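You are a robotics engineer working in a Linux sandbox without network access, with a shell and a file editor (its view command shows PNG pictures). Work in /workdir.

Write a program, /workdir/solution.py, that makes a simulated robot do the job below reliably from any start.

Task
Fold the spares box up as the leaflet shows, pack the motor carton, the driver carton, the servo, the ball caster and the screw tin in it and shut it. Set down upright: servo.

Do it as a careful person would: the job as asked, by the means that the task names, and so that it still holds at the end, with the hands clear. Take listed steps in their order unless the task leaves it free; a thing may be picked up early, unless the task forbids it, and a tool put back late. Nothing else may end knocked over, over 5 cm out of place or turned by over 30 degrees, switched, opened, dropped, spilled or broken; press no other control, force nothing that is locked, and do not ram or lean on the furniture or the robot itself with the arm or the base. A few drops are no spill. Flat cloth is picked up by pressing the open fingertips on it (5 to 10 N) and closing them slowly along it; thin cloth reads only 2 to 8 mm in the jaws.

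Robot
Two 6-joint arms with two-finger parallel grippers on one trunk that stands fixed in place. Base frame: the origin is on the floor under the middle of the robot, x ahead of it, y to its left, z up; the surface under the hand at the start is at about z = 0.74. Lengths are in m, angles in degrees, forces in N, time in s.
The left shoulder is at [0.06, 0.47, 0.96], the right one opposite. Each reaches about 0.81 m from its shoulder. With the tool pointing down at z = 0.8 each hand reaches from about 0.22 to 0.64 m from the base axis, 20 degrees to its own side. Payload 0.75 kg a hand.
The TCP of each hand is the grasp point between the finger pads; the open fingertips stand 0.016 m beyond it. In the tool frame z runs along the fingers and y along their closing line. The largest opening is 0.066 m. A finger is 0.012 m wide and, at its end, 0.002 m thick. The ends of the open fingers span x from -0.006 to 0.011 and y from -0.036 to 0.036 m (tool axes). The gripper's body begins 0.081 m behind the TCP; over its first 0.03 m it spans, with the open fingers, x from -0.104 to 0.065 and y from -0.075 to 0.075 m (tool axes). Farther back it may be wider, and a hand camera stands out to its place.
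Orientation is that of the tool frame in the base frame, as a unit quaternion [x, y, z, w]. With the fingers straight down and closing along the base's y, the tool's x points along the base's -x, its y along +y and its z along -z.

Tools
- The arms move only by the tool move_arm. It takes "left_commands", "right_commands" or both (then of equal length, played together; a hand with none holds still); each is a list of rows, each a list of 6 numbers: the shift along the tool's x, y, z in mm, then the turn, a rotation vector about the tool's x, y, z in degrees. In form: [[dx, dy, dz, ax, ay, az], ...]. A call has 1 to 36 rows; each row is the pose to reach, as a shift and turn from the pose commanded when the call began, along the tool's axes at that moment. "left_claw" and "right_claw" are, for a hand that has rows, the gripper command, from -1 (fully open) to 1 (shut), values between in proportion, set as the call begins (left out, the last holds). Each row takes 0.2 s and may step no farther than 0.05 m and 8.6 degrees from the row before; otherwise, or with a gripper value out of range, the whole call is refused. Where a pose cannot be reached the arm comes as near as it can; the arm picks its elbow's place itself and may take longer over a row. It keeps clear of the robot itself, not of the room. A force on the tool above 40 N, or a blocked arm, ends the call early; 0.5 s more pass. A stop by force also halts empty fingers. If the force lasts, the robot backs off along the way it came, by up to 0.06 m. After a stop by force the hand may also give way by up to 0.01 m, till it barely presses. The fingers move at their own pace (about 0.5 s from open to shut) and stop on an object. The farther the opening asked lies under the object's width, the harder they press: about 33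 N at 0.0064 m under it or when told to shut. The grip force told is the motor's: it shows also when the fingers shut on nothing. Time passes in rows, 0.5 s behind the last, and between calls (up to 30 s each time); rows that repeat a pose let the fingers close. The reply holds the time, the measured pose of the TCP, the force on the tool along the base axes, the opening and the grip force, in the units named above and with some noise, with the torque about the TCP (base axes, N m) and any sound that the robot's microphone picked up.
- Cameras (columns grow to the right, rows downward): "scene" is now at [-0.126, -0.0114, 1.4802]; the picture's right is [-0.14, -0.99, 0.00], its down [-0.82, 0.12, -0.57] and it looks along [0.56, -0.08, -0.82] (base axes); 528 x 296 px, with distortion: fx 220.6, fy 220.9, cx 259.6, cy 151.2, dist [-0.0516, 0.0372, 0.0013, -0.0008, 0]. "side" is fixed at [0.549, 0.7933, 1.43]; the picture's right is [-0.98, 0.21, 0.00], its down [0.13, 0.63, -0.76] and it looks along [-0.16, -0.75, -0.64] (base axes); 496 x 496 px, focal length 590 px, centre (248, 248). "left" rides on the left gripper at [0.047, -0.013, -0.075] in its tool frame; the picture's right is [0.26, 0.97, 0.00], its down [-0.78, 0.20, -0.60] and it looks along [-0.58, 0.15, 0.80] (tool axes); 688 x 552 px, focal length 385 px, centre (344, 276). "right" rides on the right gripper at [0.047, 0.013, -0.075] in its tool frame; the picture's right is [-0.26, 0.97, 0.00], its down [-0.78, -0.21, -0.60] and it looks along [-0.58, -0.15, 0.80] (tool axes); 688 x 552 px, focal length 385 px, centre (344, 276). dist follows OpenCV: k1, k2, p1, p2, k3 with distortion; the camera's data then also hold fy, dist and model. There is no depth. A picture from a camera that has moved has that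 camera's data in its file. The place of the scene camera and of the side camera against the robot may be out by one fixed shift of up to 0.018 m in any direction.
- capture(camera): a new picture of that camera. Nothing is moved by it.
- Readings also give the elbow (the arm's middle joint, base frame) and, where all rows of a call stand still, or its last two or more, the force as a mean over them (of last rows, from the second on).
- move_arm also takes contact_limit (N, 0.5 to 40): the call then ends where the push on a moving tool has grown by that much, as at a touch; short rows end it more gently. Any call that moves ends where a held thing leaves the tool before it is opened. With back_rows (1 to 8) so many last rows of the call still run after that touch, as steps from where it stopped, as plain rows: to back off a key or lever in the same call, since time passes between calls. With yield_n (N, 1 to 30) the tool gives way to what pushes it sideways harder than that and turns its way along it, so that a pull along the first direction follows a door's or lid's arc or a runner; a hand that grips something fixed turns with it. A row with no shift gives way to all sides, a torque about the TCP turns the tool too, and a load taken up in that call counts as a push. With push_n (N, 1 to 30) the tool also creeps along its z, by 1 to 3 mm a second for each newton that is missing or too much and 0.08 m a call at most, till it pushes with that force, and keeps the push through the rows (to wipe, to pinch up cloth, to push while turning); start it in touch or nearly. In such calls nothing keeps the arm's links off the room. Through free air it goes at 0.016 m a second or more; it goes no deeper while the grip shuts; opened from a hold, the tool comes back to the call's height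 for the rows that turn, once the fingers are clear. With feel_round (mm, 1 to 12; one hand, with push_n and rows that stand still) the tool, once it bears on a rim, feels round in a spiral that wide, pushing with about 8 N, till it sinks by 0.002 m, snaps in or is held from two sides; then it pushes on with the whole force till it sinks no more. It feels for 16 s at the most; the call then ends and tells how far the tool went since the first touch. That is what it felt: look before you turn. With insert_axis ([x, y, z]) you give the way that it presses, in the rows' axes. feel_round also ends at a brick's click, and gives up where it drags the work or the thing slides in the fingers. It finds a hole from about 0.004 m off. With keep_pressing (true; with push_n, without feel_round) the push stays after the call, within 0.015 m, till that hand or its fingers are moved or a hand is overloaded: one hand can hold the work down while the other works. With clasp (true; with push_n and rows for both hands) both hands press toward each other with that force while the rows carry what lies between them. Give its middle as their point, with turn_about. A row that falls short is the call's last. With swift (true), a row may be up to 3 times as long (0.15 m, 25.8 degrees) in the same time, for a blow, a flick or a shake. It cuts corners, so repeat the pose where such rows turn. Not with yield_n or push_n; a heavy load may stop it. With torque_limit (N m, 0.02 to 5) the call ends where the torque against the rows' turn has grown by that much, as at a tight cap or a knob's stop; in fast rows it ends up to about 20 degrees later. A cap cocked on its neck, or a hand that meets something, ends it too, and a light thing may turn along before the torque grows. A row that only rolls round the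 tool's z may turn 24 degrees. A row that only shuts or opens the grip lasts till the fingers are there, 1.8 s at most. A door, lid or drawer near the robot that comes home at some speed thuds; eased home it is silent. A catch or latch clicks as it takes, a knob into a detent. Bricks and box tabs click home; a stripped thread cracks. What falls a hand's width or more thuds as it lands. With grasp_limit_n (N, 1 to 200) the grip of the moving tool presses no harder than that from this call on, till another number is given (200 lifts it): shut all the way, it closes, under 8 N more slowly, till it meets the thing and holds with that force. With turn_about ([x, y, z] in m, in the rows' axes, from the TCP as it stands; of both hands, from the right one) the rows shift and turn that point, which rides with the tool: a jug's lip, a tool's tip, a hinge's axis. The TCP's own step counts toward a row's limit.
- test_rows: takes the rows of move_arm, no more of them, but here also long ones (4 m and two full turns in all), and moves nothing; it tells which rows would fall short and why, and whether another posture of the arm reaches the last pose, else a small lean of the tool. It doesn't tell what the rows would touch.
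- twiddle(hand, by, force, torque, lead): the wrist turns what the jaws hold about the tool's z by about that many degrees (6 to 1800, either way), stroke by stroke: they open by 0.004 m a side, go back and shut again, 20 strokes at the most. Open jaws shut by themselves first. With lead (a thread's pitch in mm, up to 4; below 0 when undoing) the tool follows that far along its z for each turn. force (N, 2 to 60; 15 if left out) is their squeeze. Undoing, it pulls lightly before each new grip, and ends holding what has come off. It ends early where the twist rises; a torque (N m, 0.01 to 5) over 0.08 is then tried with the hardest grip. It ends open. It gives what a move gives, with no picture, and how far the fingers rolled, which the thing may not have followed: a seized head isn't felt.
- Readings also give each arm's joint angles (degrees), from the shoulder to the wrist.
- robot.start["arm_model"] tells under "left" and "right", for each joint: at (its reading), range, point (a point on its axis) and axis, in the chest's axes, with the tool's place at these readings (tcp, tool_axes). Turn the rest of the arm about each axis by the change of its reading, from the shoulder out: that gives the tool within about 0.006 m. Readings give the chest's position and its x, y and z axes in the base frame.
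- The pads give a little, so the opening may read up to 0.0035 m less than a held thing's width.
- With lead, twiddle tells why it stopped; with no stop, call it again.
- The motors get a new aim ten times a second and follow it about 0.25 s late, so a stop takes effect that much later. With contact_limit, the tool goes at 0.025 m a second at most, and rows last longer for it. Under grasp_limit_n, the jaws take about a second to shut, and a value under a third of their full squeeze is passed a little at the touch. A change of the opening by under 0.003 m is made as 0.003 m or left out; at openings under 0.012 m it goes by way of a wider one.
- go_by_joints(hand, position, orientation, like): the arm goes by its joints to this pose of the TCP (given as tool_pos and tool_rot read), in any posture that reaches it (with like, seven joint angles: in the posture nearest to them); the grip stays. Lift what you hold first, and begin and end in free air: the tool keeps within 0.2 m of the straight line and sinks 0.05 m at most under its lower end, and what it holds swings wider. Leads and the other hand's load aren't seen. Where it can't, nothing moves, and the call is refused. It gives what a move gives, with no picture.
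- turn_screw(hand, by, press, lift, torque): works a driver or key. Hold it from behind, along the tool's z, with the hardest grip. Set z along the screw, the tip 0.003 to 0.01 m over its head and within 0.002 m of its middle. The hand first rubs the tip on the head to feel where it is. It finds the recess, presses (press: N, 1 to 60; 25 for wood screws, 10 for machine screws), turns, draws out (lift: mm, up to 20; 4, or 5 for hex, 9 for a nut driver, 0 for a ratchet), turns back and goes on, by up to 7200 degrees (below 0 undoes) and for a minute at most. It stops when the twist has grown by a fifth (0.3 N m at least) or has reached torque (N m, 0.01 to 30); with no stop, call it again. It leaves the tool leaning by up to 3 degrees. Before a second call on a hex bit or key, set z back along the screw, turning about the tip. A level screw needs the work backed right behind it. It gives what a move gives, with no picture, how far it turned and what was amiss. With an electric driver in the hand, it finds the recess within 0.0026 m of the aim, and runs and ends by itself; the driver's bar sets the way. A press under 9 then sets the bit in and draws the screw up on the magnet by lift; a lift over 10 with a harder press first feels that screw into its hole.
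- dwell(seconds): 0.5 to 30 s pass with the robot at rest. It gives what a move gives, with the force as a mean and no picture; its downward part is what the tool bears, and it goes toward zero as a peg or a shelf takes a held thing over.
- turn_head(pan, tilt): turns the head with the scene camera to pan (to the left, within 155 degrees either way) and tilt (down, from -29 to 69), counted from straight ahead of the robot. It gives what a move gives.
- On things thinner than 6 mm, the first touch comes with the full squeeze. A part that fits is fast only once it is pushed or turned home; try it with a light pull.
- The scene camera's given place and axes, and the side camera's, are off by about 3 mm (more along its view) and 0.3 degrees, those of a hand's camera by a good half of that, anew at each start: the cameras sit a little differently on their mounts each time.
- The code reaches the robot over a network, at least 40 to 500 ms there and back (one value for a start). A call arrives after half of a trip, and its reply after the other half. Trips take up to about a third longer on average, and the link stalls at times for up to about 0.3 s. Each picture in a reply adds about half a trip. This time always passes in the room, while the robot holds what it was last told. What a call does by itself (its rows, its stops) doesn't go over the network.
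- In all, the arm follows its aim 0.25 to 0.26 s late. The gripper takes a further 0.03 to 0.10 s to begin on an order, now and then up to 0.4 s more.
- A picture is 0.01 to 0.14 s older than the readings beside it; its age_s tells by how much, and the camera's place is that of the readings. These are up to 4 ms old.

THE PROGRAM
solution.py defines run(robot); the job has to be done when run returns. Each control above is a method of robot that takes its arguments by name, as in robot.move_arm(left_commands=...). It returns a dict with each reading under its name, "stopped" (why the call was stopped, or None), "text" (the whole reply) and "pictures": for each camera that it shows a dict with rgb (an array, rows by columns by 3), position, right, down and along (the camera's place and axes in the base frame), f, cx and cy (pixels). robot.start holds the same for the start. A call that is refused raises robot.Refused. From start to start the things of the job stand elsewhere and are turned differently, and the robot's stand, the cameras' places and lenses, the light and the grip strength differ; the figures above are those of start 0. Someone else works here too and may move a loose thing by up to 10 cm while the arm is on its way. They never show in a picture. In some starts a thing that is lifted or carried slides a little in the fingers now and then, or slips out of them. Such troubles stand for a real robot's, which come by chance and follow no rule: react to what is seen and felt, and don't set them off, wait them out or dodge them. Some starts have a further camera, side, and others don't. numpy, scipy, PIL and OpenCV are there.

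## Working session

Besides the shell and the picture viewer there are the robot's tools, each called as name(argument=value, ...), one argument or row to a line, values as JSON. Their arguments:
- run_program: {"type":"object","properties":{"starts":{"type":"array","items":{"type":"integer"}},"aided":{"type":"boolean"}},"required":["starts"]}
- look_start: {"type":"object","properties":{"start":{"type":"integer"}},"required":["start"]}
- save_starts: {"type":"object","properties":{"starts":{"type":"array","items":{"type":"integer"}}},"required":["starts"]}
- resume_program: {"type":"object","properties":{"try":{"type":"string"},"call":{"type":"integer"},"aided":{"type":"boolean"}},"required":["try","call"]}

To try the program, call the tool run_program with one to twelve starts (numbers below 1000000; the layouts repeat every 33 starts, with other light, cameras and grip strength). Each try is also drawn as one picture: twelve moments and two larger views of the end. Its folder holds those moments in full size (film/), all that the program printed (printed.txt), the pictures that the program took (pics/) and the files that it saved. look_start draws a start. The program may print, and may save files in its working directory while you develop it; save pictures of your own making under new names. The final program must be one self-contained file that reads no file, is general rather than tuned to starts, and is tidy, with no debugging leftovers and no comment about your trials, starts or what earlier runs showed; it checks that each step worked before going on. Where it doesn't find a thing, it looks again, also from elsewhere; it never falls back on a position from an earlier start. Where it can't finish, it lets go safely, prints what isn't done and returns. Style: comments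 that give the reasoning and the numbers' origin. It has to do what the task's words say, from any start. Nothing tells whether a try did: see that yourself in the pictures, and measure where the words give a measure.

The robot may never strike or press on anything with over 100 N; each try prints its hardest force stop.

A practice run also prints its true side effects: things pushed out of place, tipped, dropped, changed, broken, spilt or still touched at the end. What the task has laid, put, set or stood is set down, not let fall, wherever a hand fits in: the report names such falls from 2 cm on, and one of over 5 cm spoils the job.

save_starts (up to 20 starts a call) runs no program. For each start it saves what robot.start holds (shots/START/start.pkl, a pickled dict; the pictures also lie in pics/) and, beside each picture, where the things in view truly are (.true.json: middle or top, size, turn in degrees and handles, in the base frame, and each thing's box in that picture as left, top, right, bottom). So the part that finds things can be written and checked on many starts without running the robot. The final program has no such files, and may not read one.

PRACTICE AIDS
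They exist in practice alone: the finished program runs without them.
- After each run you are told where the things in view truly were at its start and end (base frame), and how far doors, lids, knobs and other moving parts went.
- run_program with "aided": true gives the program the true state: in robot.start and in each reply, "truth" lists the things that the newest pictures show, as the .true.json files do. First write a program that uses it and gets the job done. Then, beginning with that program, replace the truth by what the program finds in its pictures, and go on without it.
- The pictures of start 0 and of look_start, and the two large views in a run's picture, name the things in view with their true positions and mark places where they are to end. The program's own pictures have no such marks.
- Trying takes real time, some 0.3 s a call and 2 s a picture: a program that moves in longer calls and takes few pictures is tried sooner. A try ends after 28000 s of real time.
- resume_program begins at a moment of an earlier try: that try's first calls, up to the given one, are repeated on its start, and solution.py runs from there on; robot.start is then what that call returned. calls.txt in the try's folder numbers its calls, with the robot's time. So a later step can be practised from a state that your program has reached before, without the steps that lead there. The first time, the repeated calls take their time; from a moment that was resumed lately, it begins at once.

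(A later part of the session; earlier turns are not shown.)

```bash
cd /workdir; cat src/d_see.py src/h_job.py
```

```text
# ---------------------------------------------------------------- seeing the card

class View:
    """One picture and the true pose of its camera. Colours are in units of the table's."""

    def __init__(self, picture, camera, spread=(0.001, 0.15 * DEG)):
        self.camera = camera
        self.spread = np.repeat(spread, 3)      # how far that pose may be out
        self.focal = np.array([picture["f"], picture.get("fy", picture["f"])])
        self.centre = np.array([picture["cx"], picture["cy"]]) - 0.5
        self.dist = picture.get("dist", [0] * 5)
        rgb = cv2.GaussianBlur(picture["rgb"].astype(np.float32), (0, 0), 0.7) + 5
        # Whatever the light, log(red / blue) is 0.45 to 0.75 on the table and 0.45 less on card.
        tint = np.log(rgb[..., 0] / rgb[..., 2])
        wood = (abs(tint - 0.6) < 0.25) & (rgb[..., 1] > 55)
        self.rgb = rgb / (np.median(rgb[wood], 0) if wood.any() else np.float32([125, 95, 70]))
        self.shape = tint.shape

    def project(self, P, camera=None):
        Q = apply(inv(self.camera if camera is None else camera), P)
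        x, y = np.moveaxis(np.clip(Q[..., :2] / np.maximum(Q[..., 2:], 0.01), -8, 8), -1, 0)
        k1, k2, p1, p2, k3 = self.dist
        r = np.minimum(x * x + y * y, 2.5)      # the polynomial only holds inside the picture
        g = 1 + r * (k1 + r * (k2 + r * k3))
        return np.stack([x * g + 2 * p1 * x * y + p2 * (r + 2 * x * x),
                         y * g + 2 * p2 * x * y + p1 * (r + 2 * y * y)], -1) * self.focal + self.centre

    def colours(self, pixels):
        """Colours at these pixels; black outside the picture."""
        return cv2.remap(self.rgb, pixels.astype(np.float32), None, cv2.INTER_LINEAR,
                         borderValue=(0.01,) * 3)

    def cover(self, polygons, camera=None):
        mask = np.zeros(self.shape, np.uint8)
        for P in polygons:
            cv2.fillPoly(mask, [np.round(self.project(P, camera) * 8).astype(np.int32)], 1, shift=3)
        return mask


def is_wood(c):
    return (abs(np.log(c[..., 2] / c[..., 0])) < 0.17) & (c[..., 1] > 0.4)


def is_card(c):
    return (abs(np.log(c[..., 2] / c[..., 0]) - 0.47) < 0.22) & (c[..., 1] > 0.85)


def faces(box, angles):
    """Both faces of every panel as polygons in the base frame."""
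    frames = fold(angles)
    return [apply(box, apply(frames[name], [(u, v, z) for u, v in PANELS[name][3]]) / 1000)
            for name in PANELS for z in (0, CARD)]


def edge_points(step=4):
    """Points along every panel's outline: its panel, place, way along and way out."""
    rows = []
    for k, (_, _, _, outline) in enumerate(PANELS.values()):
        A = np.array(outline, float)
        B = np.roll(A, -1, 0)
        sense = np.sign(np.sum(A[:, 0] * B[:, 1] - A[:, 1] * B[:, 0]))
        for a, b in zip(A, B):
            length = np.linalg.norm(b - a)
            if length > 6:
                t = (b - a) / length
                rows += [[k, *(a + t * s), 0, *t, 0, sense * t[1], -sense * t[0], 0]
                         for s in np.linspace(2.5, length - 2.5, max(2, int(length / step)))]
    rows = np.array(rows)
    return rows[:, 0].astype(int), rows[:, 1:4], rows[:, 4:7], rows[:, 7:]


EDGES = edge_points()


def placed(box, angles, panel, P):
    """Points of the flat blank (mm), each on the panel of that number, in the base frame."""
    F = np.array(list(fold(angles).values()))[panel]
    return apply(box, (np.einsum("nij,nj->ni", F[:, :3, :3], P) + F[:, :3, 3]) / 1000)


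def skyline(view, box, angles):
    """The edge points that stand against the background: panel, point, pixel and normal."""
    panel, P, along, out = EDGES
    low, high, ahead, beyond = (placed(box, angles, panel, P + d) for d in (0, CARD * Z, along, out))
    inside = np.sum((high - low) * (view.camera[:3, 3] - low), 1, keepdims=True) > 0    # which face shows
    low, high, ahead, beyond = map(view.project, (low, high, ahead, beyond))
    t = ahead - low
    normal = t[:, ::-1] * (1, -1) / (np.linalg.norm(t, axis=1, keepdims=True) + 1e-9)
    normal *= np.sign(np.sum(normal * (beyond - low), 1, keepdims=True))
    # The cut edge is mostly brown, so the white ends close to the face that shows.
    hidden = inside == (np.sum(normal * (high - low), 1, keepdims=True) > 0)
    height = 0.5 + np.where(inside, 1, -1) * np.where(hidden, 0.35, 0.12)
    pixel = low + height * (high - low)
    mask = view.cover(faces(box, angles))
    keep = np.all((pixel > 6) & (pixel < np.array(view.shape[::-1]) - 7), 1)
    for d in (2.5, 5):
        col, row = np.round(np.where(keep[:, None], pixel + d * normal, 0)).astype(int).T
        keep &= mask[row, col] == 0
    return panel[keep], (P + height * CARD * Z)[keep], pixel[keep], normal[keep]


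def find_edges(view, pixel, normal, reach):
    """How far along each normal (pixels) card gives way to table; NaN where it does not."""
    s = np.arange(-np.ceil(reach.max()) - 3, np.ceil(reach.max()) + 3.1, 0.5)
    c = view.colours(pixel[:, None] + normal[:, None] * s[:, None])
    # Blue less red is zero on the table, in shadow too, and mixes linearly across an edge.
    pale = c[..., 2] - c[..., 0]
    drop = (pale[:, 4:-8] - pale[:, 8:-4]) * (is_card(c[:, :-12]) & is_wood(c[:, 12:]))
    s = s[6:-6]
    best = np.argmax(drop * (abs(s) <= reach[:, None]) / (1 + (s / reach[:, None]) ** 2), 1)
    near = np.clip(best[:, None] + np.arange(-3, 4), 0, len(s) - 1)
    rows = np.arange(len(best))[:, None]
    slope = np.maximum(pale[:, 4:-8] - pale[:, 8:-4], 0)[rows, near] ** 2
    offset = np.sum(slope * s[near], 1) / (slope.sum(1) + 1e-9) + 0.23   # the shaded cut eats into the white
    return np.where((drop[rows[:, 0], best] > 0.08) & (abs(s[best]) <= reach), offset, np.nan)


def fit(views, box, angles, spread, loose):
    """Move the box, its `loose` creases and the cameras till the outline lies on the card's edges.

    `spread` (m, radians) and `loose` (degrees for each crease) say how far these may be out.
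    Returns the box, the angles, the share of the seen edges that fit, and the covariance.
    """
    names, cameras = list(loose), [v.camera for v in views]
    scale = np.concatenate([[spread[0], spread[0], spread[1]], list(loose.values()),
                            *(v.spread for v in views)])

    def unpack(x):
        y = x * scale
        bent = {**angles, **{n: angles[n] + d for n, d in zip(names, y[3:])}}
        return (box @ twist([y[0], y[1], 0, 0, 0, y[2]]), bent,
                [c @ twist(t) for c, t in zip(cameras, y[3 + len(names):].reshape(-1, 6))])

    x, n = np.zeros(len(scale)), len(scale)
    for doubt in (2.5, 1.5, 0.9, 0.5, 0.25, 0.12, 0.06, 0.03, 0):
        B, A, C = unpack(x)
        nudged = [unpack(x + 0.01 * e) for e in np.eye(n)]
        rows, misses, widths = [np.zeros((0, n))], [[]], [[]]
        for k, view in enumerate(views):
            view.camera = C[k]
            panel, P, pixel, normal = skyline(view, B, A)
            if len(P):
                J = np.stack([np.sum((view.project(placed(b, a, panel, P), c[k]) - pixel) * normal, 1)
                              for b, a, c in nudged], 1) / 0.01
                reach = np.clip(doubt * np.linalg.norm(J, axis=1), 3, 50)
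                miss = find_edges(view, pixel, normal, reach)
                seen = np.isfinite(miss)
                rows.append(J[seen]), misses.append(miss[seen]), widths.append(reach[seen] / 4)
        J, miss, width = np.vstack(rows), np.concatenate(misses), np.concatenate(widths)
        step = np.zeros(n)
        for _ in range(4):
            # Cauchy weights; neighbouring points err alike, so each counts as if 2 pixels sure.
            w = 1 / (1 + ((miss - J @ step) / width) ** 2) / np.maximum(2, width) ** 2
            H = J.T @ (J * w[:, None]) + np.eye(n)
            step = np.linalg.solve(H, J.T @ (w * miss) - x)
        x += step
    B, A, C = unpack(x)
    for view, camera in zip(views, C):
        view.camera = camera
    return B, A, int(np.sum(abs(miss - J @ step) < 1.2)), np.linalg.inv(H) * np.outer(scale, scale)


CELL = 0.004            # the table as a grid: rows run along x, columns along y
GRID = np.stack(np.meshgrid(np.arange(0.05, 0.85, CELL), np.arange(-0.55, 0.75, CELL), [TABLE],
                            indexing="ij"), -1)[:, :, 0]


def cells(P):
    return (np.asarray(P)[..., 1::-1] - GRID[0, 0, 1::-1]) / CELL


def cast(P, eye):
    """Where the rays from the eye through these points meet the table."""
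    return eye + (P - eye) * (eye[2] - TABLE) / np.maximum(eye[2] - P[..., 2:], 0.02)


def grid_cover(polygons):
    mask = np.zeros(GRID.shape[:2], np.uint8)
    for P in polygons:
        cv2.fillPoly(mask, [np.round(cells(P) * 8).astype(np.int32)], 1, shift=3)
    return mask


def search(view, box, angles, reach, turns, brown=1):
    """Slide the box's shape over the table to where it is card within and table round about."""
    c = view.colours(view.project(GRID))
    wood, card = np.float32(is_wood(c)), np.float32(is_card(c) * brown)
    n, found = int(reach / CELL), []
    wood, card = (np.pad(a, n) for a in (wood, card))
    for a in turns:
        B = box @ pose(turn(UP, a * DEG))
        shape = grid_cover([cast(P, view.camera[:3, 3]) for P in faces(B, angles)])
        ring = cv2.dilate(shape, np.ones((7, 7))) - shape
        band = shape - cv2.erode(shape, np.ones((7, 7)))
        score = (cv2.matchTemplate(wood, np.float32(ring) - shape, cv2.TM_CCORR)
                 + cv2.matchTemplate(card, np.float32(band) - 0.7 * np.float32(ring), cv2.TM_CCORR))
        i, j = np.unravel_index(score.argmax(), score.shape)
        found.append((score.max() / (ring.sum() + band.sum()), shifted(B, np.r_[i - n, j - n, 0] * CELL)))
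    return max(found, key=lambda f: f[0])


# ---------------------------------------------------------------- the job

class Job(Packer):
    """The steps in the leaflet's order, each looked at and repeated till it has worked."""

    def __init__(self, robot):
        super().__init__(robot)
        self.firm = set()       # the creases that have been given their last, firm touch

    def look(self, ranges={}, **how):
        if self.locked:
            self.angles.update(TRAY)
        super().look({n: r for n, r in ranges.items() if not (self.locked and n in TRAY)}, **how)

    def saw(self, *creases, **how):
        """Look at creases that were worked on, each given as (name, expected, lowest, highest)."""
        self.angles.update({c[0]: c[1] for c in creases})
        self.look({c[0]: c[2:] for c in creases}, **how)

    def swept(self, places):
        """How much the box would run into on its way through these poses."""
        things = ~self.plain & (GRID[..., 0] > 0.26) | (self.ground > 0)
        shapes = [P for B in line(self.box, places, 0.02, 4 * DEG) for P in faces(B, self.angles)[::2]]
        return np.sum(things * grid_cover(shapes))

    def way_to(self, place):
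        """Poses for dragging the blank. Under the fingertips it turns by only about 0.6 radians
        per metre that it slides, so it is led to and fro where the way is too short."""
        x, y, yaw = place
        start, left = self.box[:2, 3], wrap(yaw * DEG - rotvec(self.box)[2])
        ways = []
        for aside, stroke, count in product((0, -0.025), (0, 0.04, 0.08, 0.12), (1, 2, 3)):
            stops = np.array([start, (min(start[0], x) + aside, start[1]),
                              *[(x + aside, y + stroke), (x + aside, y)] * count, (x, y)])
            run = np.cumsum(np.linalg.norm(np.diff(stops, axis=0), axis=1))
            way = [on_table(*p, yaw - a) for p, a in zip(stops[1:], left * (1 - run / (run[-1] + 1e-9)) / DEG)]
            ways.append((self.swept(way) + 5 * max(abs(left) - 0.6 * run[-1], 0) / DEG + 20 * run[-1], way))
        return min(ways, key=lambda w: w[0])[1]

    def bring(self, place, slack=1):
        """Slide the empty box to the place where the arms can do the next step."""
        for ease in (1, 1, 1.3, 1.6, 2, 2.5):
            off = inv(on_table(*place)) @ self.box
            if np.all(abs(np.r_[off[:2, 3], rotvec(off)[2]]) < max(slack, ease) * np.array([0.008, 0.012, 3.5 * DEG])):
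                return
            if not self.haul(place):
                self.drag(self.way_to(place))
            self.saw()
        raise GiveUp("the box does not slide to the place of work")

    # Each step below returns True if its aim is reached. If not, it does one piece of work
    # towards it and looks at the result.

    def clear_table(self):
        self.find_all(THINGS)
        # The caster goes first, to get a spot on the brown table, where it shows best.
        todo = sorted(filter(self.in_the_way, self.things), key=lambda n: n != "ball caster")
        if todo:
            self.map_table()
        for name in todo:
            if not self.inspect(name, self.things[name]) or not self.in_the_way(name) or self.park(name):
                break
        return not todo

    def raise_side(self, s):
        side, ear, place = ("side", s), ("ear", s, REAR), SIDE_PLACES[s]
        angle, bent = self.angles[side], self.angles[ear]
        if side in self.firm and angle > 70:
            return True
        if angle > 35:
            self.bring(place, 4)
            self.crease_side(s, place)
            self.firm.add(side)
            self.saw((side, 78, angle - 8, 96), (ear, bent, 0, 44), far=s == FAR)
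        elif bent < 12 and angle < 12:
            self.bring(place)
            self.pinch((115.5 * s, 73.5), V, 52.7, -s * V)
            self.saw((ear, 20, 0, 36), far=s == FAR)
        else:
            self.bring(place, 2)
            self.saw((side, self.tip_side(s), angle - 4, 84), (ear, bent, 0, 44), far=s == FAR)

    def tuck_ears(self, s):
        todo = [e for e in (REAR, FRONT) if self.angles["ear", s, e] < 65]
        if not todo:
            return True
        self.bring(EAR_PLACES[s])
        along = lean(20, -42) if s == NEAR else lean(0, -40)
        closing = turn(along, 30 * DEG * (s == NEAR)) @ np.cross(Z, along)
        self.pin("right", (72, -162) if s == NEAR else (-55, -158), along, closing, force=8)
        worked = []
        for e in todo:
            # An ear that was between the jaws to the end has come along, however little of it shows.
            worked.append((("ear", s, e), 80, 66 * self.crease_ear(s, e), 96))
            self.angles["ear", s, e] = 80
        self.away("right")
        self.saw(*worked, (("side", s), 78, 60, 96))

    def fold_front(self):
        if self.locked:
            return True
        if self.angles["front"] < 9:
            self.bring(EAR_PLACES[NEAR])
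            self.set_crease(FRONT, ("ear", NEAR, REAR), 60)
            return self.saw(("front", 19, 0, 44))
        self.bring(FRONT_PLACE)
        if self.angles["front"] < 80:
            self.hold_side(FRONT_PLACE)
            self.roll_front()
            self.angles.update(SPRUNG)
            self.squeeze_front()
        else:
            self.take_front("right", -20)
        self.lock_tabs()
        self.away("right")
        self.grip("left", 0.024)
        self.look(FRONT_RANGES)

    def raise_back(self):
        if self.angles["back"] + 0.75 * self.angles["lid"] > 29:
            return True
        self.bring(LID_PLACE, 3)
        self.set_back(LID_PLACE)
        self.angles.update({("ear", s, REAR): 84 for s in (NEAR, FAR)})
        self.saw(("back", 37, 0, 64), ("lid", 0, -8, 24))

    def slide(self, place):
        """Slide the tray by its front wall; the right hand keeps hold of it."""
        self.away("left")
        self.take_front("right")
        self.carry("right", place)

    def let_go(self):
        self.grip("right", 0.03)
        self.away("right")

    def fold_wing(self, s):
        if self.angles["wing", s] > 76:
            return True
        self.slide((*LID_PLACE[:2], -20 if s == NEAR else 6))
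        held = self.crease_wing(s)
        self.let_go()
        self.saw((("wing", s), 87, 64 * held, 112))

    def fold_flap(self):
        if self.angles["flap"] > 40:
            return True
        self.slide((*LID_PLACE[:2], -6))
        self.crease_flap()
        self.let_go()
        self.saw(("back", self.angles["back"], 10, 64))

    def pack(self):
        gap, turned = apart(self.box, on_table(*PACK_PLACE))
        if not self.packed and (gap > 0.015 or turned > 6 * DEG):
            self.slide(PACK_PLACE)
            self.let_go()
            return self.saw()
        self.map_table()
        self.check_box(250)     # the shadows of what is packed look brown, too
        inside = self.view_of(apply(self.box, [0, 0, 0.01]), 0.27)
        todo = [name for name in THINGS if name not in self.packed or self.look_inside(name, inside) is None]
        missing = self.find_all(todo)
        # What the jaws had till its place may just be hard to see there, unless it shows outside.
        self.packed -= set(todo) - set(missing)
        if self.packed == set(THINGS):
            self.saw()
            return True
        # What has slipped into the box is taken again and set down properly, before anything lands on it.
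        for name in set(missing) - self.packed:
            T = self.look_inside(name, inside)
            if T is not None:
                self.things[name] = T
                if not self.stow(name):
                    self.packed.add(name)
                return False
        for name in todo:
            if name not in missing and (not self.inspect(name, self.things[name]) or self.stow(name)):
                return False

    def close(self):
        # Without its flap tucked in, the lid springs back to some 50 degrees at either crease.
        nearly = self.angles["back"] + self.angles["lid"] > 150
        if nearly and "lid" in self.firm and self.angles["back"] + self.angles["lid"] > 168:
            return True
        if nearly:
            self.come("right", self.on_lid(90), OPEN)
        else:
            self.angles["flap"] = 62
            self.slide(PACK_PLACE)
            self.lift_lid()
            self.lower_lid()
            self.tuck_flap()
        self.firm.discard("lid")
        self.angles.update(back=90, lid=90, flap=90)
        if self.press_home():
            self.firm.add("lid")
        if not nearly:
            self.follow({"left": [shifted(self.arms["left"].now, self.box[:3, :3] @ (0, 0.02, 0.02))]})
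        self.away("right")
        self.saw(("back", 90, 30, 94), ("lid", 90, 0, 94))

    def steps(self):
        """What is to be done, the step that does it, and the creases that it works on."""
        for s, name in ((NEAR, "near"), (FAR, "far")):
            yield f"raise the {name} side wall", partial(self.raise_side, s), {("side", s): (0, 96), ("ear", s, REAR): (0, 44)}
        for s, name in ((FAR, "far"), (NEAR, "near")):
            yield f"turn the {name} ears in", partial(self.tuck_ears, s), {("ear", s, e): (0, 96) for e in (FRONT, REAR)}
        yield "roll the front wall over and lock it", self.fold_front, FRONT_RANGES
        yield "crease the back wall", self.raise_back, {"back": (0, 64), "lid": (-8, 24)}
        for s, name in ((NEAR, "near"), (FAR, "far")):
            yield f"crease the lid's {name} wing", partial(self.fold_wing, s), {("wing", s): (0, 112)}
        yield "crease the lid's flap", self.fold_flap, {"back": (0, 64), "lid": (-8, 24)}
        yield "pack the five things", self.pack, {}
        yield "shut the lid", self.close, {"back": (30, 94), "lid": (0, 94)}

    def withdraw(self):
        """Let go, without dropping a load from a height, and take both hands away."""
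        arm = self.arms["right"]
        if self.load and arm.width > THINGS[self.load].width - 0.005:
            self.put_down()
        self.load = None
        for hand in HANDS:
            self.grip(hand, min(self.arms[hand].width + 0.02, OPEN), grasp_limit_n=200)
        for hand in HANDS:
            self.away(hand)

    def insist(self, step, doubts={}, tries=8):
        """Repeat a step till it has worked. After a mishap, let go and look again first."""
        upset = False
        for _ in range(tries):
            try:
                if upset:
                    self.withdraw()
                    self.look(doubts, close=False)
                    self.look(doubts)
                    upset = False
                if step():
                    return
            except Upset as mishap:
                print("beginning the step anew:", mishap)
                self.note("UPSET %s" % mishap)
                upset = True
        raise GiveUp("the step keeps going wrong")

    def do(self, step, doubts):
        if step not in (self.pack, self.close):
            self.insist(self.clear_table, tries=14)
        self.insist(step, doubts, 20 if step == self.pack else 8)


SIDE_PLACES = {NEAR: (0.392, 0.16, 0), FAR: (0.373, 0.17, 4)}
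EAR_PLACES = {NEAR: (0.385, 0.17, -5), FAR: (0.352, 0.18, 4)}
FRONT_PLACE = (0.39, 0.08, 0)
LID_PLACE = (0.38, 0.06, 0)
PACK_PLACE = (0.36, 0.0, 0)
FRONT_RANGES = {"front": (0, 94), "rim": (0, 98), "inner": (0, 110)}
SPRUNG = {"front": 40, "rim": 56, "inner": 48}      # a rolled front wall that was let go unlocked
TRAY = {"front": 90, "rim": 82, "inner": 97, **{n: 89 for s in (NEAR, FAR) for n in (("side", s), ("ear", s, FRONT))}}


def run(robot):
    job = Job(robot)
    todo = list(job.steps())
    try:
        job.calibrate()
        while todo:
            job.do(*todo[0][1:])
            todo.pop(0)
    except (GiveUp, Upset, robot.Refused) as reason:
        print(f"Giving up: {reason}. Not done:", "; ".join(step[0] for step in todo))
    try:
        job.withdraw()
    except (Upset, robot.Refused) as reason:
        print("The hands could not be taken clear:", reason)
```

```bash
cd /workdir; cat src/e_watch.py
```

```text
# ---------------------------------------------------------------- knowing where things are

# Views for the calibration: place on the blank, distance, lean back and aside, roll. They
# were picked by covariance analysis to leave about 0.6 mm at the fingertips during the work.
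POSTURES = ((0, 0.3, 10, 0, 50), (0.04, 0.35, 10, -25, 100), (0.08, 0.3, 60, -25, 100),
            (0, 0.35, 45, -45, -50), (0.08, 0.35, 10, -45, 0), (0, 0.25, 60, 0, -150),
            (0.08, 0.3, 10, 25, -100), (0, 0.3, -10, 25, -50), (0.08, 0.3, -10, 45, 50),
            (0.08, 0.25, 10, 45, 150), (0.08, 0.35, 30, 25, 50))
ITEM_HEIGHT = 0.032      # of the tallest loose thing, which may stand anywhere
FLAT = dict.fromkeys(CREASES, 0.0)
# Corners of the gripper's slide and of its two cameras (tool frame), from the hand's pictures.
HULL = np.array([(x, y, z) for xs, ys, zs in (((-35, 0, 35), range(-78, 79, 26), (-112, -75)),
                                              ((-120, -88, -55), (-22, 0, 22), (-150, -95)),
                                              ((65,), (-28, 28), (-100, -78)))
                 for x in xs for y in ys for z in zs]) / 1000


PLATFORM = np.where(GRID[..., 0] < 0.19, 0.1, 0)      # the robot's own, beside the table


def hand_points(T, width=OPEN):
    """Points on the hand's outside. The fingers widen by 0.026 m over their 0.076 m."""
    fingers = [(x + k * flare, side * (width / 2 + y * (0.002 + k * 0.026)), 0.016 - k * 0.076)
               for side in (-1, 1) for k in (0, 0.15, 0.3, 0.5, 0.75, 1)
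               for x, flare in ((0, -0.034), (0.01, 0.018)) for y in (0, 1)]
    return apply(T, np.vstack([fingers, HULL]))


def lookup(grid, P):
    col, row = np.round(cells(P)).astype(int).T
    return grid[np.clip(row, 0, grid.shape[0] - 1), np.clip(col, 0, grid.shape[1] - 1)]


def stated(picture):
    axes = np.stack([picture[k] for k in ("right", "down", "along")], 1)
    return pose(Rot.from_matrix(axes).as_matrix(), picture["position"])


def on_table(x, y, degrees):
    return pose(turn(UP, degrees * DEG), (x, y, TABLE))


class Watcher(Body):
    """Calibrates the arms on the flat blank, then keeps track of the box and its creases."""

    def __init__(self, robot):
        super().__init__(robot)
        self.head_error = np.zeros(6)
        self.box, self.angles = on_table(0.42, 0.12, 0), dict(FLAT)
        # Heights over the table. Till it is seen, the leaflet is taken to be as near as can be.
        self.ground = np.maximum(np.clip(2 * (GRID[..., 0] - 0.53), 0, 0.3), PLATFORM)

    def picture(self, name):
        return self.robot.capture(camera=name)["pictures"][name]

    def view(self, name, width=OPEN):
        if name == "scene":
            picture = self.picture(name)
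            self.head = stated(picture)
            return View(picture, self.head @ twist(self.head_error), (0.0005, 0.02 * DEG))
        # Shut fingers would hide much; the wrist settles while they open.
        self.grip(name, width, grasp_limit_n=200)
        arm = self.arms[name]
        view = View(self.picture(name), arm.camera(arm.q))
        fingers = hand_points(arm.now, arm.width)[:-len(HULL)].reshape(2, -1, 3)
        for finger in fingers:
            outline = cv2.convexHull(view.project(finger).round().astype(np.int32))
            cv2.fillConvexPoly(view.rgb, outline, (0.01,) * 3)
        return view

    def reaches(self, hand, T, bent=14):
        """Whether T is well within reach, with the wrist `bent` enough to turn every way."""
        arm = self.arms[hand]
        q, miss = arm.solve(T, arm.posture(T))
        spare = np.ptp(arm.limits, axis=1) / 2 - abs(q - arm.limits.mean(1))
        return miss < 0.001 and q[4] >= bent * DEG and np.all(spare > np.radians([4, 2, 10, 4, 4, 4]))

    def heights(self, least=ITEM_HEIGHT, spare=4):
        """How high things stand over each cell, with some cells to spare round the box."""
        card = np.zeros(self.ground.shape, np.float32)
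        for P in faces(self.box, self.angles):
            card = np.maximum(card, grid_cover([P]) * np.float32(P[:, 2].max() - TABLE))
        return np.maximum(np.maximum(self.ground, least), cv2.dilate(card, np.ones((2 * spare + 1,) * 2)))

    def room(self, T, heights, width=OPEN):
        P = hand_points(T, width)
        return np.min(P[:, 2] - TABLE - lookup(heights, P))

    def travel(self, hand, T, depth=2):
        """Go by the joints; where that would swing the hand into something, by a point above."""
        arm, heights = self.arms[hand], self.heights()
        way = [arm.actual(q) for q in np.linspace(arm.q, arm.solve(T, arm.posture(T))[0], 13)]
        room = [self.room(W, heights) for W in way]
        worst = int(np.argmin(room))
        if depth and room[worst] < min(0.03, room[0] - 0.004, room[-1] - 0.004):
            inward = unit((arm.shoulder - way[worst][:3, 3]) * (1, 1, 0))
            for k in np.arange(0.04, 0.2, 0.02):
                via = shifted(way[worst], k * (UP + 0.5 * inward))
                if self.room(via, heights) > 0.05 and self.reaches(hand, via, 0):
                    self.travel(hand, via, depth - 1)
                    return self.travel(hand, T, depth - 1)
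        self.jump(hand, T)

    def viewpoint(self, hand, target, distance, back=0, aside=0, roll=0):
        """Tool pose from which the hand's camera sees the target, clear of the fingers.

        The hand leans `back` towards its shoulder and `aside`, and further back if it must.
        """
        arm = self.arms[hand]
        out, heights = unit((target - arm.shoulder) * (1, 1, 0)), self.heights()
        across = np.cross(UP, out)
        for more, farther in sorted(product(range(0, 48, 8), (0, 0.04, 0.08)), key=lambda c: c[0] + 200 * c[1]):
            along = np.tan(min(back + more, 65) * DEG) * out + np.tan(aside * DEG) * across - UP
            R = tool_axes(along, across) @ turn(Z, roll * DEG)
            sight = (distance + farther) * unit([-0.42, 0.11 * arm.side, 0.9])
            T = pose(R, target - R @ (arm.mount[:3, 3] + sight))
            if self.room(T, heights) > 0.035 and self.reaches(hand, T, 0):
                return T

    def above(self, T, way=UP, least=0.0):
        """The pose moved that way till the hand is clear of everything."""
        heights = self.heights()
        for k in np.arange(least, 0.2, 0.01):
            if self.room(shifted(T, k * way), heights) > 0.02:
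                break
        return shifted(T, k * way)

    def rise(self, hand):
        T = self.above(self.arms[hand].now)
        if apart(T, self.arms[hand].now)[0] > 0.005:
            self.follow({hand: [T]}, hold=0, relax=False)

    def away(self, hand):
        """Take the arm out of the other's way and out of the head camera's view of the work."""
        side = self.arms[hand].side
        T = pose(tool_axes([0.1, 0, -1], V), [0.33, 0.5 * side, 1.02])
        if apart(T, self.arms[hand].now)[0] > 0.03:
            self.rise(hand)
            self.travel(hand, T)

    def find_blank(self):
        for pan, tilt in ((5, 55), (20, 50), (-10, 60)):
            self.take(self.robot.turn_head(pan=pan, tilt=tilt))
            view = self.view("scene")
            score, box = search(view, on_table(0.42, 0.12, 0), FLAT, 0.3, range(-60, 61, 3))
            if score > 0.55:
                self.box = fit([view], box, FLAT, (0.006, 2 * DEG), {})[0]
                return view
        raise GiveUp("the flat blank is not to be seen")

    def sighting(self, name, view):
        """The camera's pose against the flat blank, and the matrix that weighs its error."""
        view.spread = np.repeat([0.012, 2.5 * DEG], 3)
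        _, _, count, cov = fit([view], self.box, FLAT, (1e-6, 1e-6), {})
        if count < 70:
            return []
        weight = np.linalg.inv(np.linalg.cholesky(cov[3:, 3:] / 4 + np.diag(np.repeat([2e-4, 4e-4], 3) ** 2)))
        return [(name, self.head if name == "scene" else self.arms[name].q, inv(self.box) @ view.camera, weight)]

    def adjust(self, sightings, box):
        """The errors of arms and head, and the blank's place, that explain all sightings."""
        spread = np.r_[Arm.SPREAD, Arm.SPREAD, [0.009] * 3, [0.3 * DEG] * 3, 0.03, 0.03, 0.1]
        own = {"left": np.arange(20), "right": np.arange(20, 40), "scene": np.arange(40, 46)}

        def place(e):
            return box @ twist([*e[46:48], 0, 0, 0, e[48]])

        def miss(x, name, reading, seen, weight):
            e = x * spread
            camera = reading @ twist(e[own[name]]) if name == "scene" else self.arms[name].camera(reading, e[own[name]])
            E = inv(place(e) @ seen) @ camera
            return weight @ np.r_[E[:3, 3], rotvec(E)]

        x, nudge = np.zeros(len(spread)), 1e-4 * np.eye(len(spread))
        for k in range(5):
            misses = np.array([miss(x, *s) for s in sightings])
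            H, g = np.eye(len(x)), x.copy()
            for s, r in zip(sightings, misses):
                J = np.zeros((6, len(x)))
                for i in (*own[s[0]], 46, 47, 48):
                    J[:, i] = (miss(x + nudge[i], *s) - r) / 1e-4
                w = 1 if k < 2 else 1 / (1 + r @ r / 36)    # once it is near, outliers count less
                H, g = H + w * J.T @ J, g + w * J.T @ r
            x -= np.linalg.solve(H, g)
        e = x * spread
        self.box, self.head_error = place(e), e[own["scene"]]
        for hand in HANDS:
            self.arms[hand].errors = e[own[hand]]
        return misses

    def feel_friction(self, hand):
        """Up and down through free air over the place of work, to learn the joints' lags."""
        T = pose(tool_axes(-UP, V), (0.4, 0.05 * self.arms[hand].side, TABLE + 0.07))
        self.travel(hand, T)
        for height in (0.04, 0) * 4:
            self.follow({hand: [shifted(T, UP * height)]}, free=True)

    def calibrate(self):
        """Show the flat blank to each hand's camera in postures as varied as the work's."""
        for hand in HANDS:
            self.grip(hand, OPEN)
            self.away(hand)
        for _ in range(3):
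            first = self.find_blank()
            box, sightings = self.box, self.sighting("scene", first)
            for hand in HANDS:
                arm = self.arms[hand]
                for k, (v, distance, back, aside, roll) in enumerate(POSTURES):
                    target = apply(self.box, [0, 0.02 + v * arm.side, 0])
                    T = self.viewpoint(hand, target, distance, back, aside * arm.side, roll * arm.side)
                    if T is None:
                        continue
                    self.travel(hand, T)
                    view = self.view(hand)
                    reach = 0.08 if k == 0 else 0.024
                    found = search(view, self.box, FLAT, reach, np.linspace(-125, 125, 11) * reach)[1]
                    view.camera = self.box @ inv(found) @ view.camera
                    sightings += self.sighting(hand, view)
                    if k % 3 == 0:
                        misses = self.adjust(sightings, box)
                self.feel_friction(hand)
                self.away(hand)
            misses = self.adjust(sightings, box)
            self.report(sightings, misses)
            before = self.box
            view = self.find_blank()
            names = [s[0] for s, m in zip(sightings, misses) if np.linalg.norm(m) < 8]
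            # If someone has shifted the blank meanwhile, the sightings do not belong together.
            if apart(before, self.box)[0] < 0.003 and min(map(names.count, HANDS)) >= 5:
                return self.survey(view, first=True)
        raise GiveUp("the hands' cameras do not agree about the blank")

    def hidden(self, view):
        """The cells of the table that the box hides in this view."""
        return grid_cover([cast(P, view.camera[:3, 3]) for P in faces(self.box, self.angles)])

    def survey(self, view, first=False):
        """Map what is bare of the brown table and of the grey bench to its right."""
        c, x = view.colours(view.project(GRID)), GRID[..., 0]
        blank = cv2.dilate(self.hidden(view), np.ones((5, 5))) > 0
        wood = (is_wood(c) & (c[..., 1] > 0.7) | blank) & (x > 0.24)
        seam = int(np.argmax(wood[(x[:, 0] > 0.27) & (x[:, 0] < 0.78)].mean(0) > 0.4))
        grey = np.median(c[(x[:, 0] > 0.27) & (x[:, 0] < 0.78), max(seam - 10, 0):max(seam - 2, 1)], (0, 1))
        bench = np.all(abs(np.log(c / grey)) < 0.14, -1)
        bench[:, seam:] = False
        self.seam, self.plain = GRID[0, seam, 1], wood | bench
        self.plain[:, seam - 2:seam + 2] = self.plain[:, seam - 3, None] & self.plain[:, seam + 2, None]
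        if first:
            # The leaflets face the robot and lean back by 29 degrees, so they rise with the distance.
            tall = cv2.morphologyEx(np.uint8(~self.plain & (x > 0.5)), cv2.MORPH_OPEN, np.ones((25, 25)))
            foot = np.float32(np.where(tall.any(0), x[tall.argmax(0), 0], 9))[None]
            foot[foot > cv2.erode(foot, np.ones((1, 25))) + 0.014] = 9     # slanting edges are only perspective
            rise = np.clip(1.9 * (x + 0.008 - cv2.erode(foot, np.ones((1, 3)))), 0, 0.3)
            self.ground = np.maximum(rise, PLATFORM)
            # Only where the table is known to be brown does white mean card.
            self.brown = cv2.erode(cv2.morphologyEx(np.uint8(wood), cv2.MORPH_CLOSE, np.ones((21, 21))),
                                   np.ones((3, 3))) * (rise == 0)
            self.last_seen = c

    def evidence(self, view):
        """For each pixel, +1 for card before the brown table and -1 for the bare table."""
        rims = cv2.findContours(np.uint8(self.brown), cv2.RETR_EXTERNAL, cv2.CHAIN_APPROX_NONE)[0]
        known = view.cover([GRID[r[:, 0, 1], r[:, 0, 0]] for r in rims])
        tint = np.log(view.rgb[..., 2] / view.rgb[..., 0])      # 0.32 where they mix half and half
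        valid = (tint > -0.17) & (tint < 0.75) & (view.rgb[..., 1] > np.interp(tint, [0.1, 0.3], [0.4, 0.85]))
        return np.clip((tint - 0.32) / 0.15, -1, known) * valid

    def look(self, ranges={}, far=False, close=True):
        """Measure the box, and the creases that may lie anywhere in their `ranges`.

        The head's camera looks across the box and the left hand's along it. The `far` side
        wall rises along both lines of sight, unless the hand goes right over it.
        """
        views = []
        if close:
            self.rise("left")
            target = apply(self.box, [0.05 * far, 0.03, 0.02])
            self.travel("left", self.viewpoint("left", target, 0.42, 12, -10, 40 + 30 * far))
            views.append(self.view("left"))
        views.append(self.view("scene"))
        box, angles = self.track(views, ranges)
        shape = self.evidence(views[-1])[views[-1].cover(faces(box, angles)) > 0]
        if np.mean(shape < -0.5) > 0.15 or np.mean(shape > 0.5) < 0.15:
            raise Upset("the box does not look as it should")
        self.box, self.angles = box, angles
        self.last_seen = views[-1].colours(views[-1].project(GRID))

    def track(self, views, ranges):
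        signs, cameras = [self.evidence(v) for v in views], [v.camera for v in views]

        def agreement(box, angles):
            shape = faces(box, angles)
            covered = sum(np.sum(e * v.cover(shape)) for e, v in zip(signs, views))
            # Where the pictures cannot tell, the expected angle wins.
            return covered - 3 * sum(abs(angles[n] - self.angles[n]) for n in ranges)

        def fitted(box, angles, doubt):
            for view, camera in zip(views, cameras):
                view.camera = camera
            loose = {n: doubt if n in ranges else 0.7 for n in CREASES if n in ranges or abs(angles[n]) > 3}
            return fit(views, box, angles, (0.005, 1.5 * DEG), loose)[:2]

        def refine(box):
            # Most of the outline does not depend on the doubtful creases, so the box comes first.
            box, angles = fitted(box, self.angles, 10)
            # The lid rides on the back wall, so these two are also tried together.
            for names in [("back", "lid")] * ("lid" in ranges) + [(n,) for n in ranges] * 2:
                tried = [[np.clip(angles[n], *ranges[n]), *np.arange(*ranges[n], 4.0 * len(names))] for n in names]
                angles = max([{**angles, **dict(zip(names, a))} for a in product(*tried)],
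                             key=lambda a: agreement(box, a))
            found = fitted(box, angles, 3)
            return agreement(*found), found

        score, best = refine(self.box)
        slid = search(views[-1], self.box, best[1], 0.14, range(-36, 37, 3), self.brown)[1]
        gap, turned = apart(slid, best[0])
        if gap > 0.008 or turned > 3 * DEG:
            best = max((score, best), refine(slid), key=lambda found: found[0])[1]
        # A crease that was bent right over comes to rest more repeatably than it can be seen.
        angles = {n: best[1][n] if n in ranges and (a < 60 or abs(best[1][n] - a) > 10) else a
                  for n, a in self.angles.items()}
        return fitted(best[0], angles, 0.7)[0], angles

    def check_box(self, most=40):
        """If many cells show table where the last look had card, someone has shifted the box."""
        view = self.view("scene")
        bare = is_card(self.last_seen) & is_wood(view.colours(view.project(GRID))) & (self.hidden(view) > 0)
        self.note("bare %d" % bare.sum()) if bare.sum() > 15 else None
        if bare.sum() > most:
            raise Upset("the box has been moved")
```

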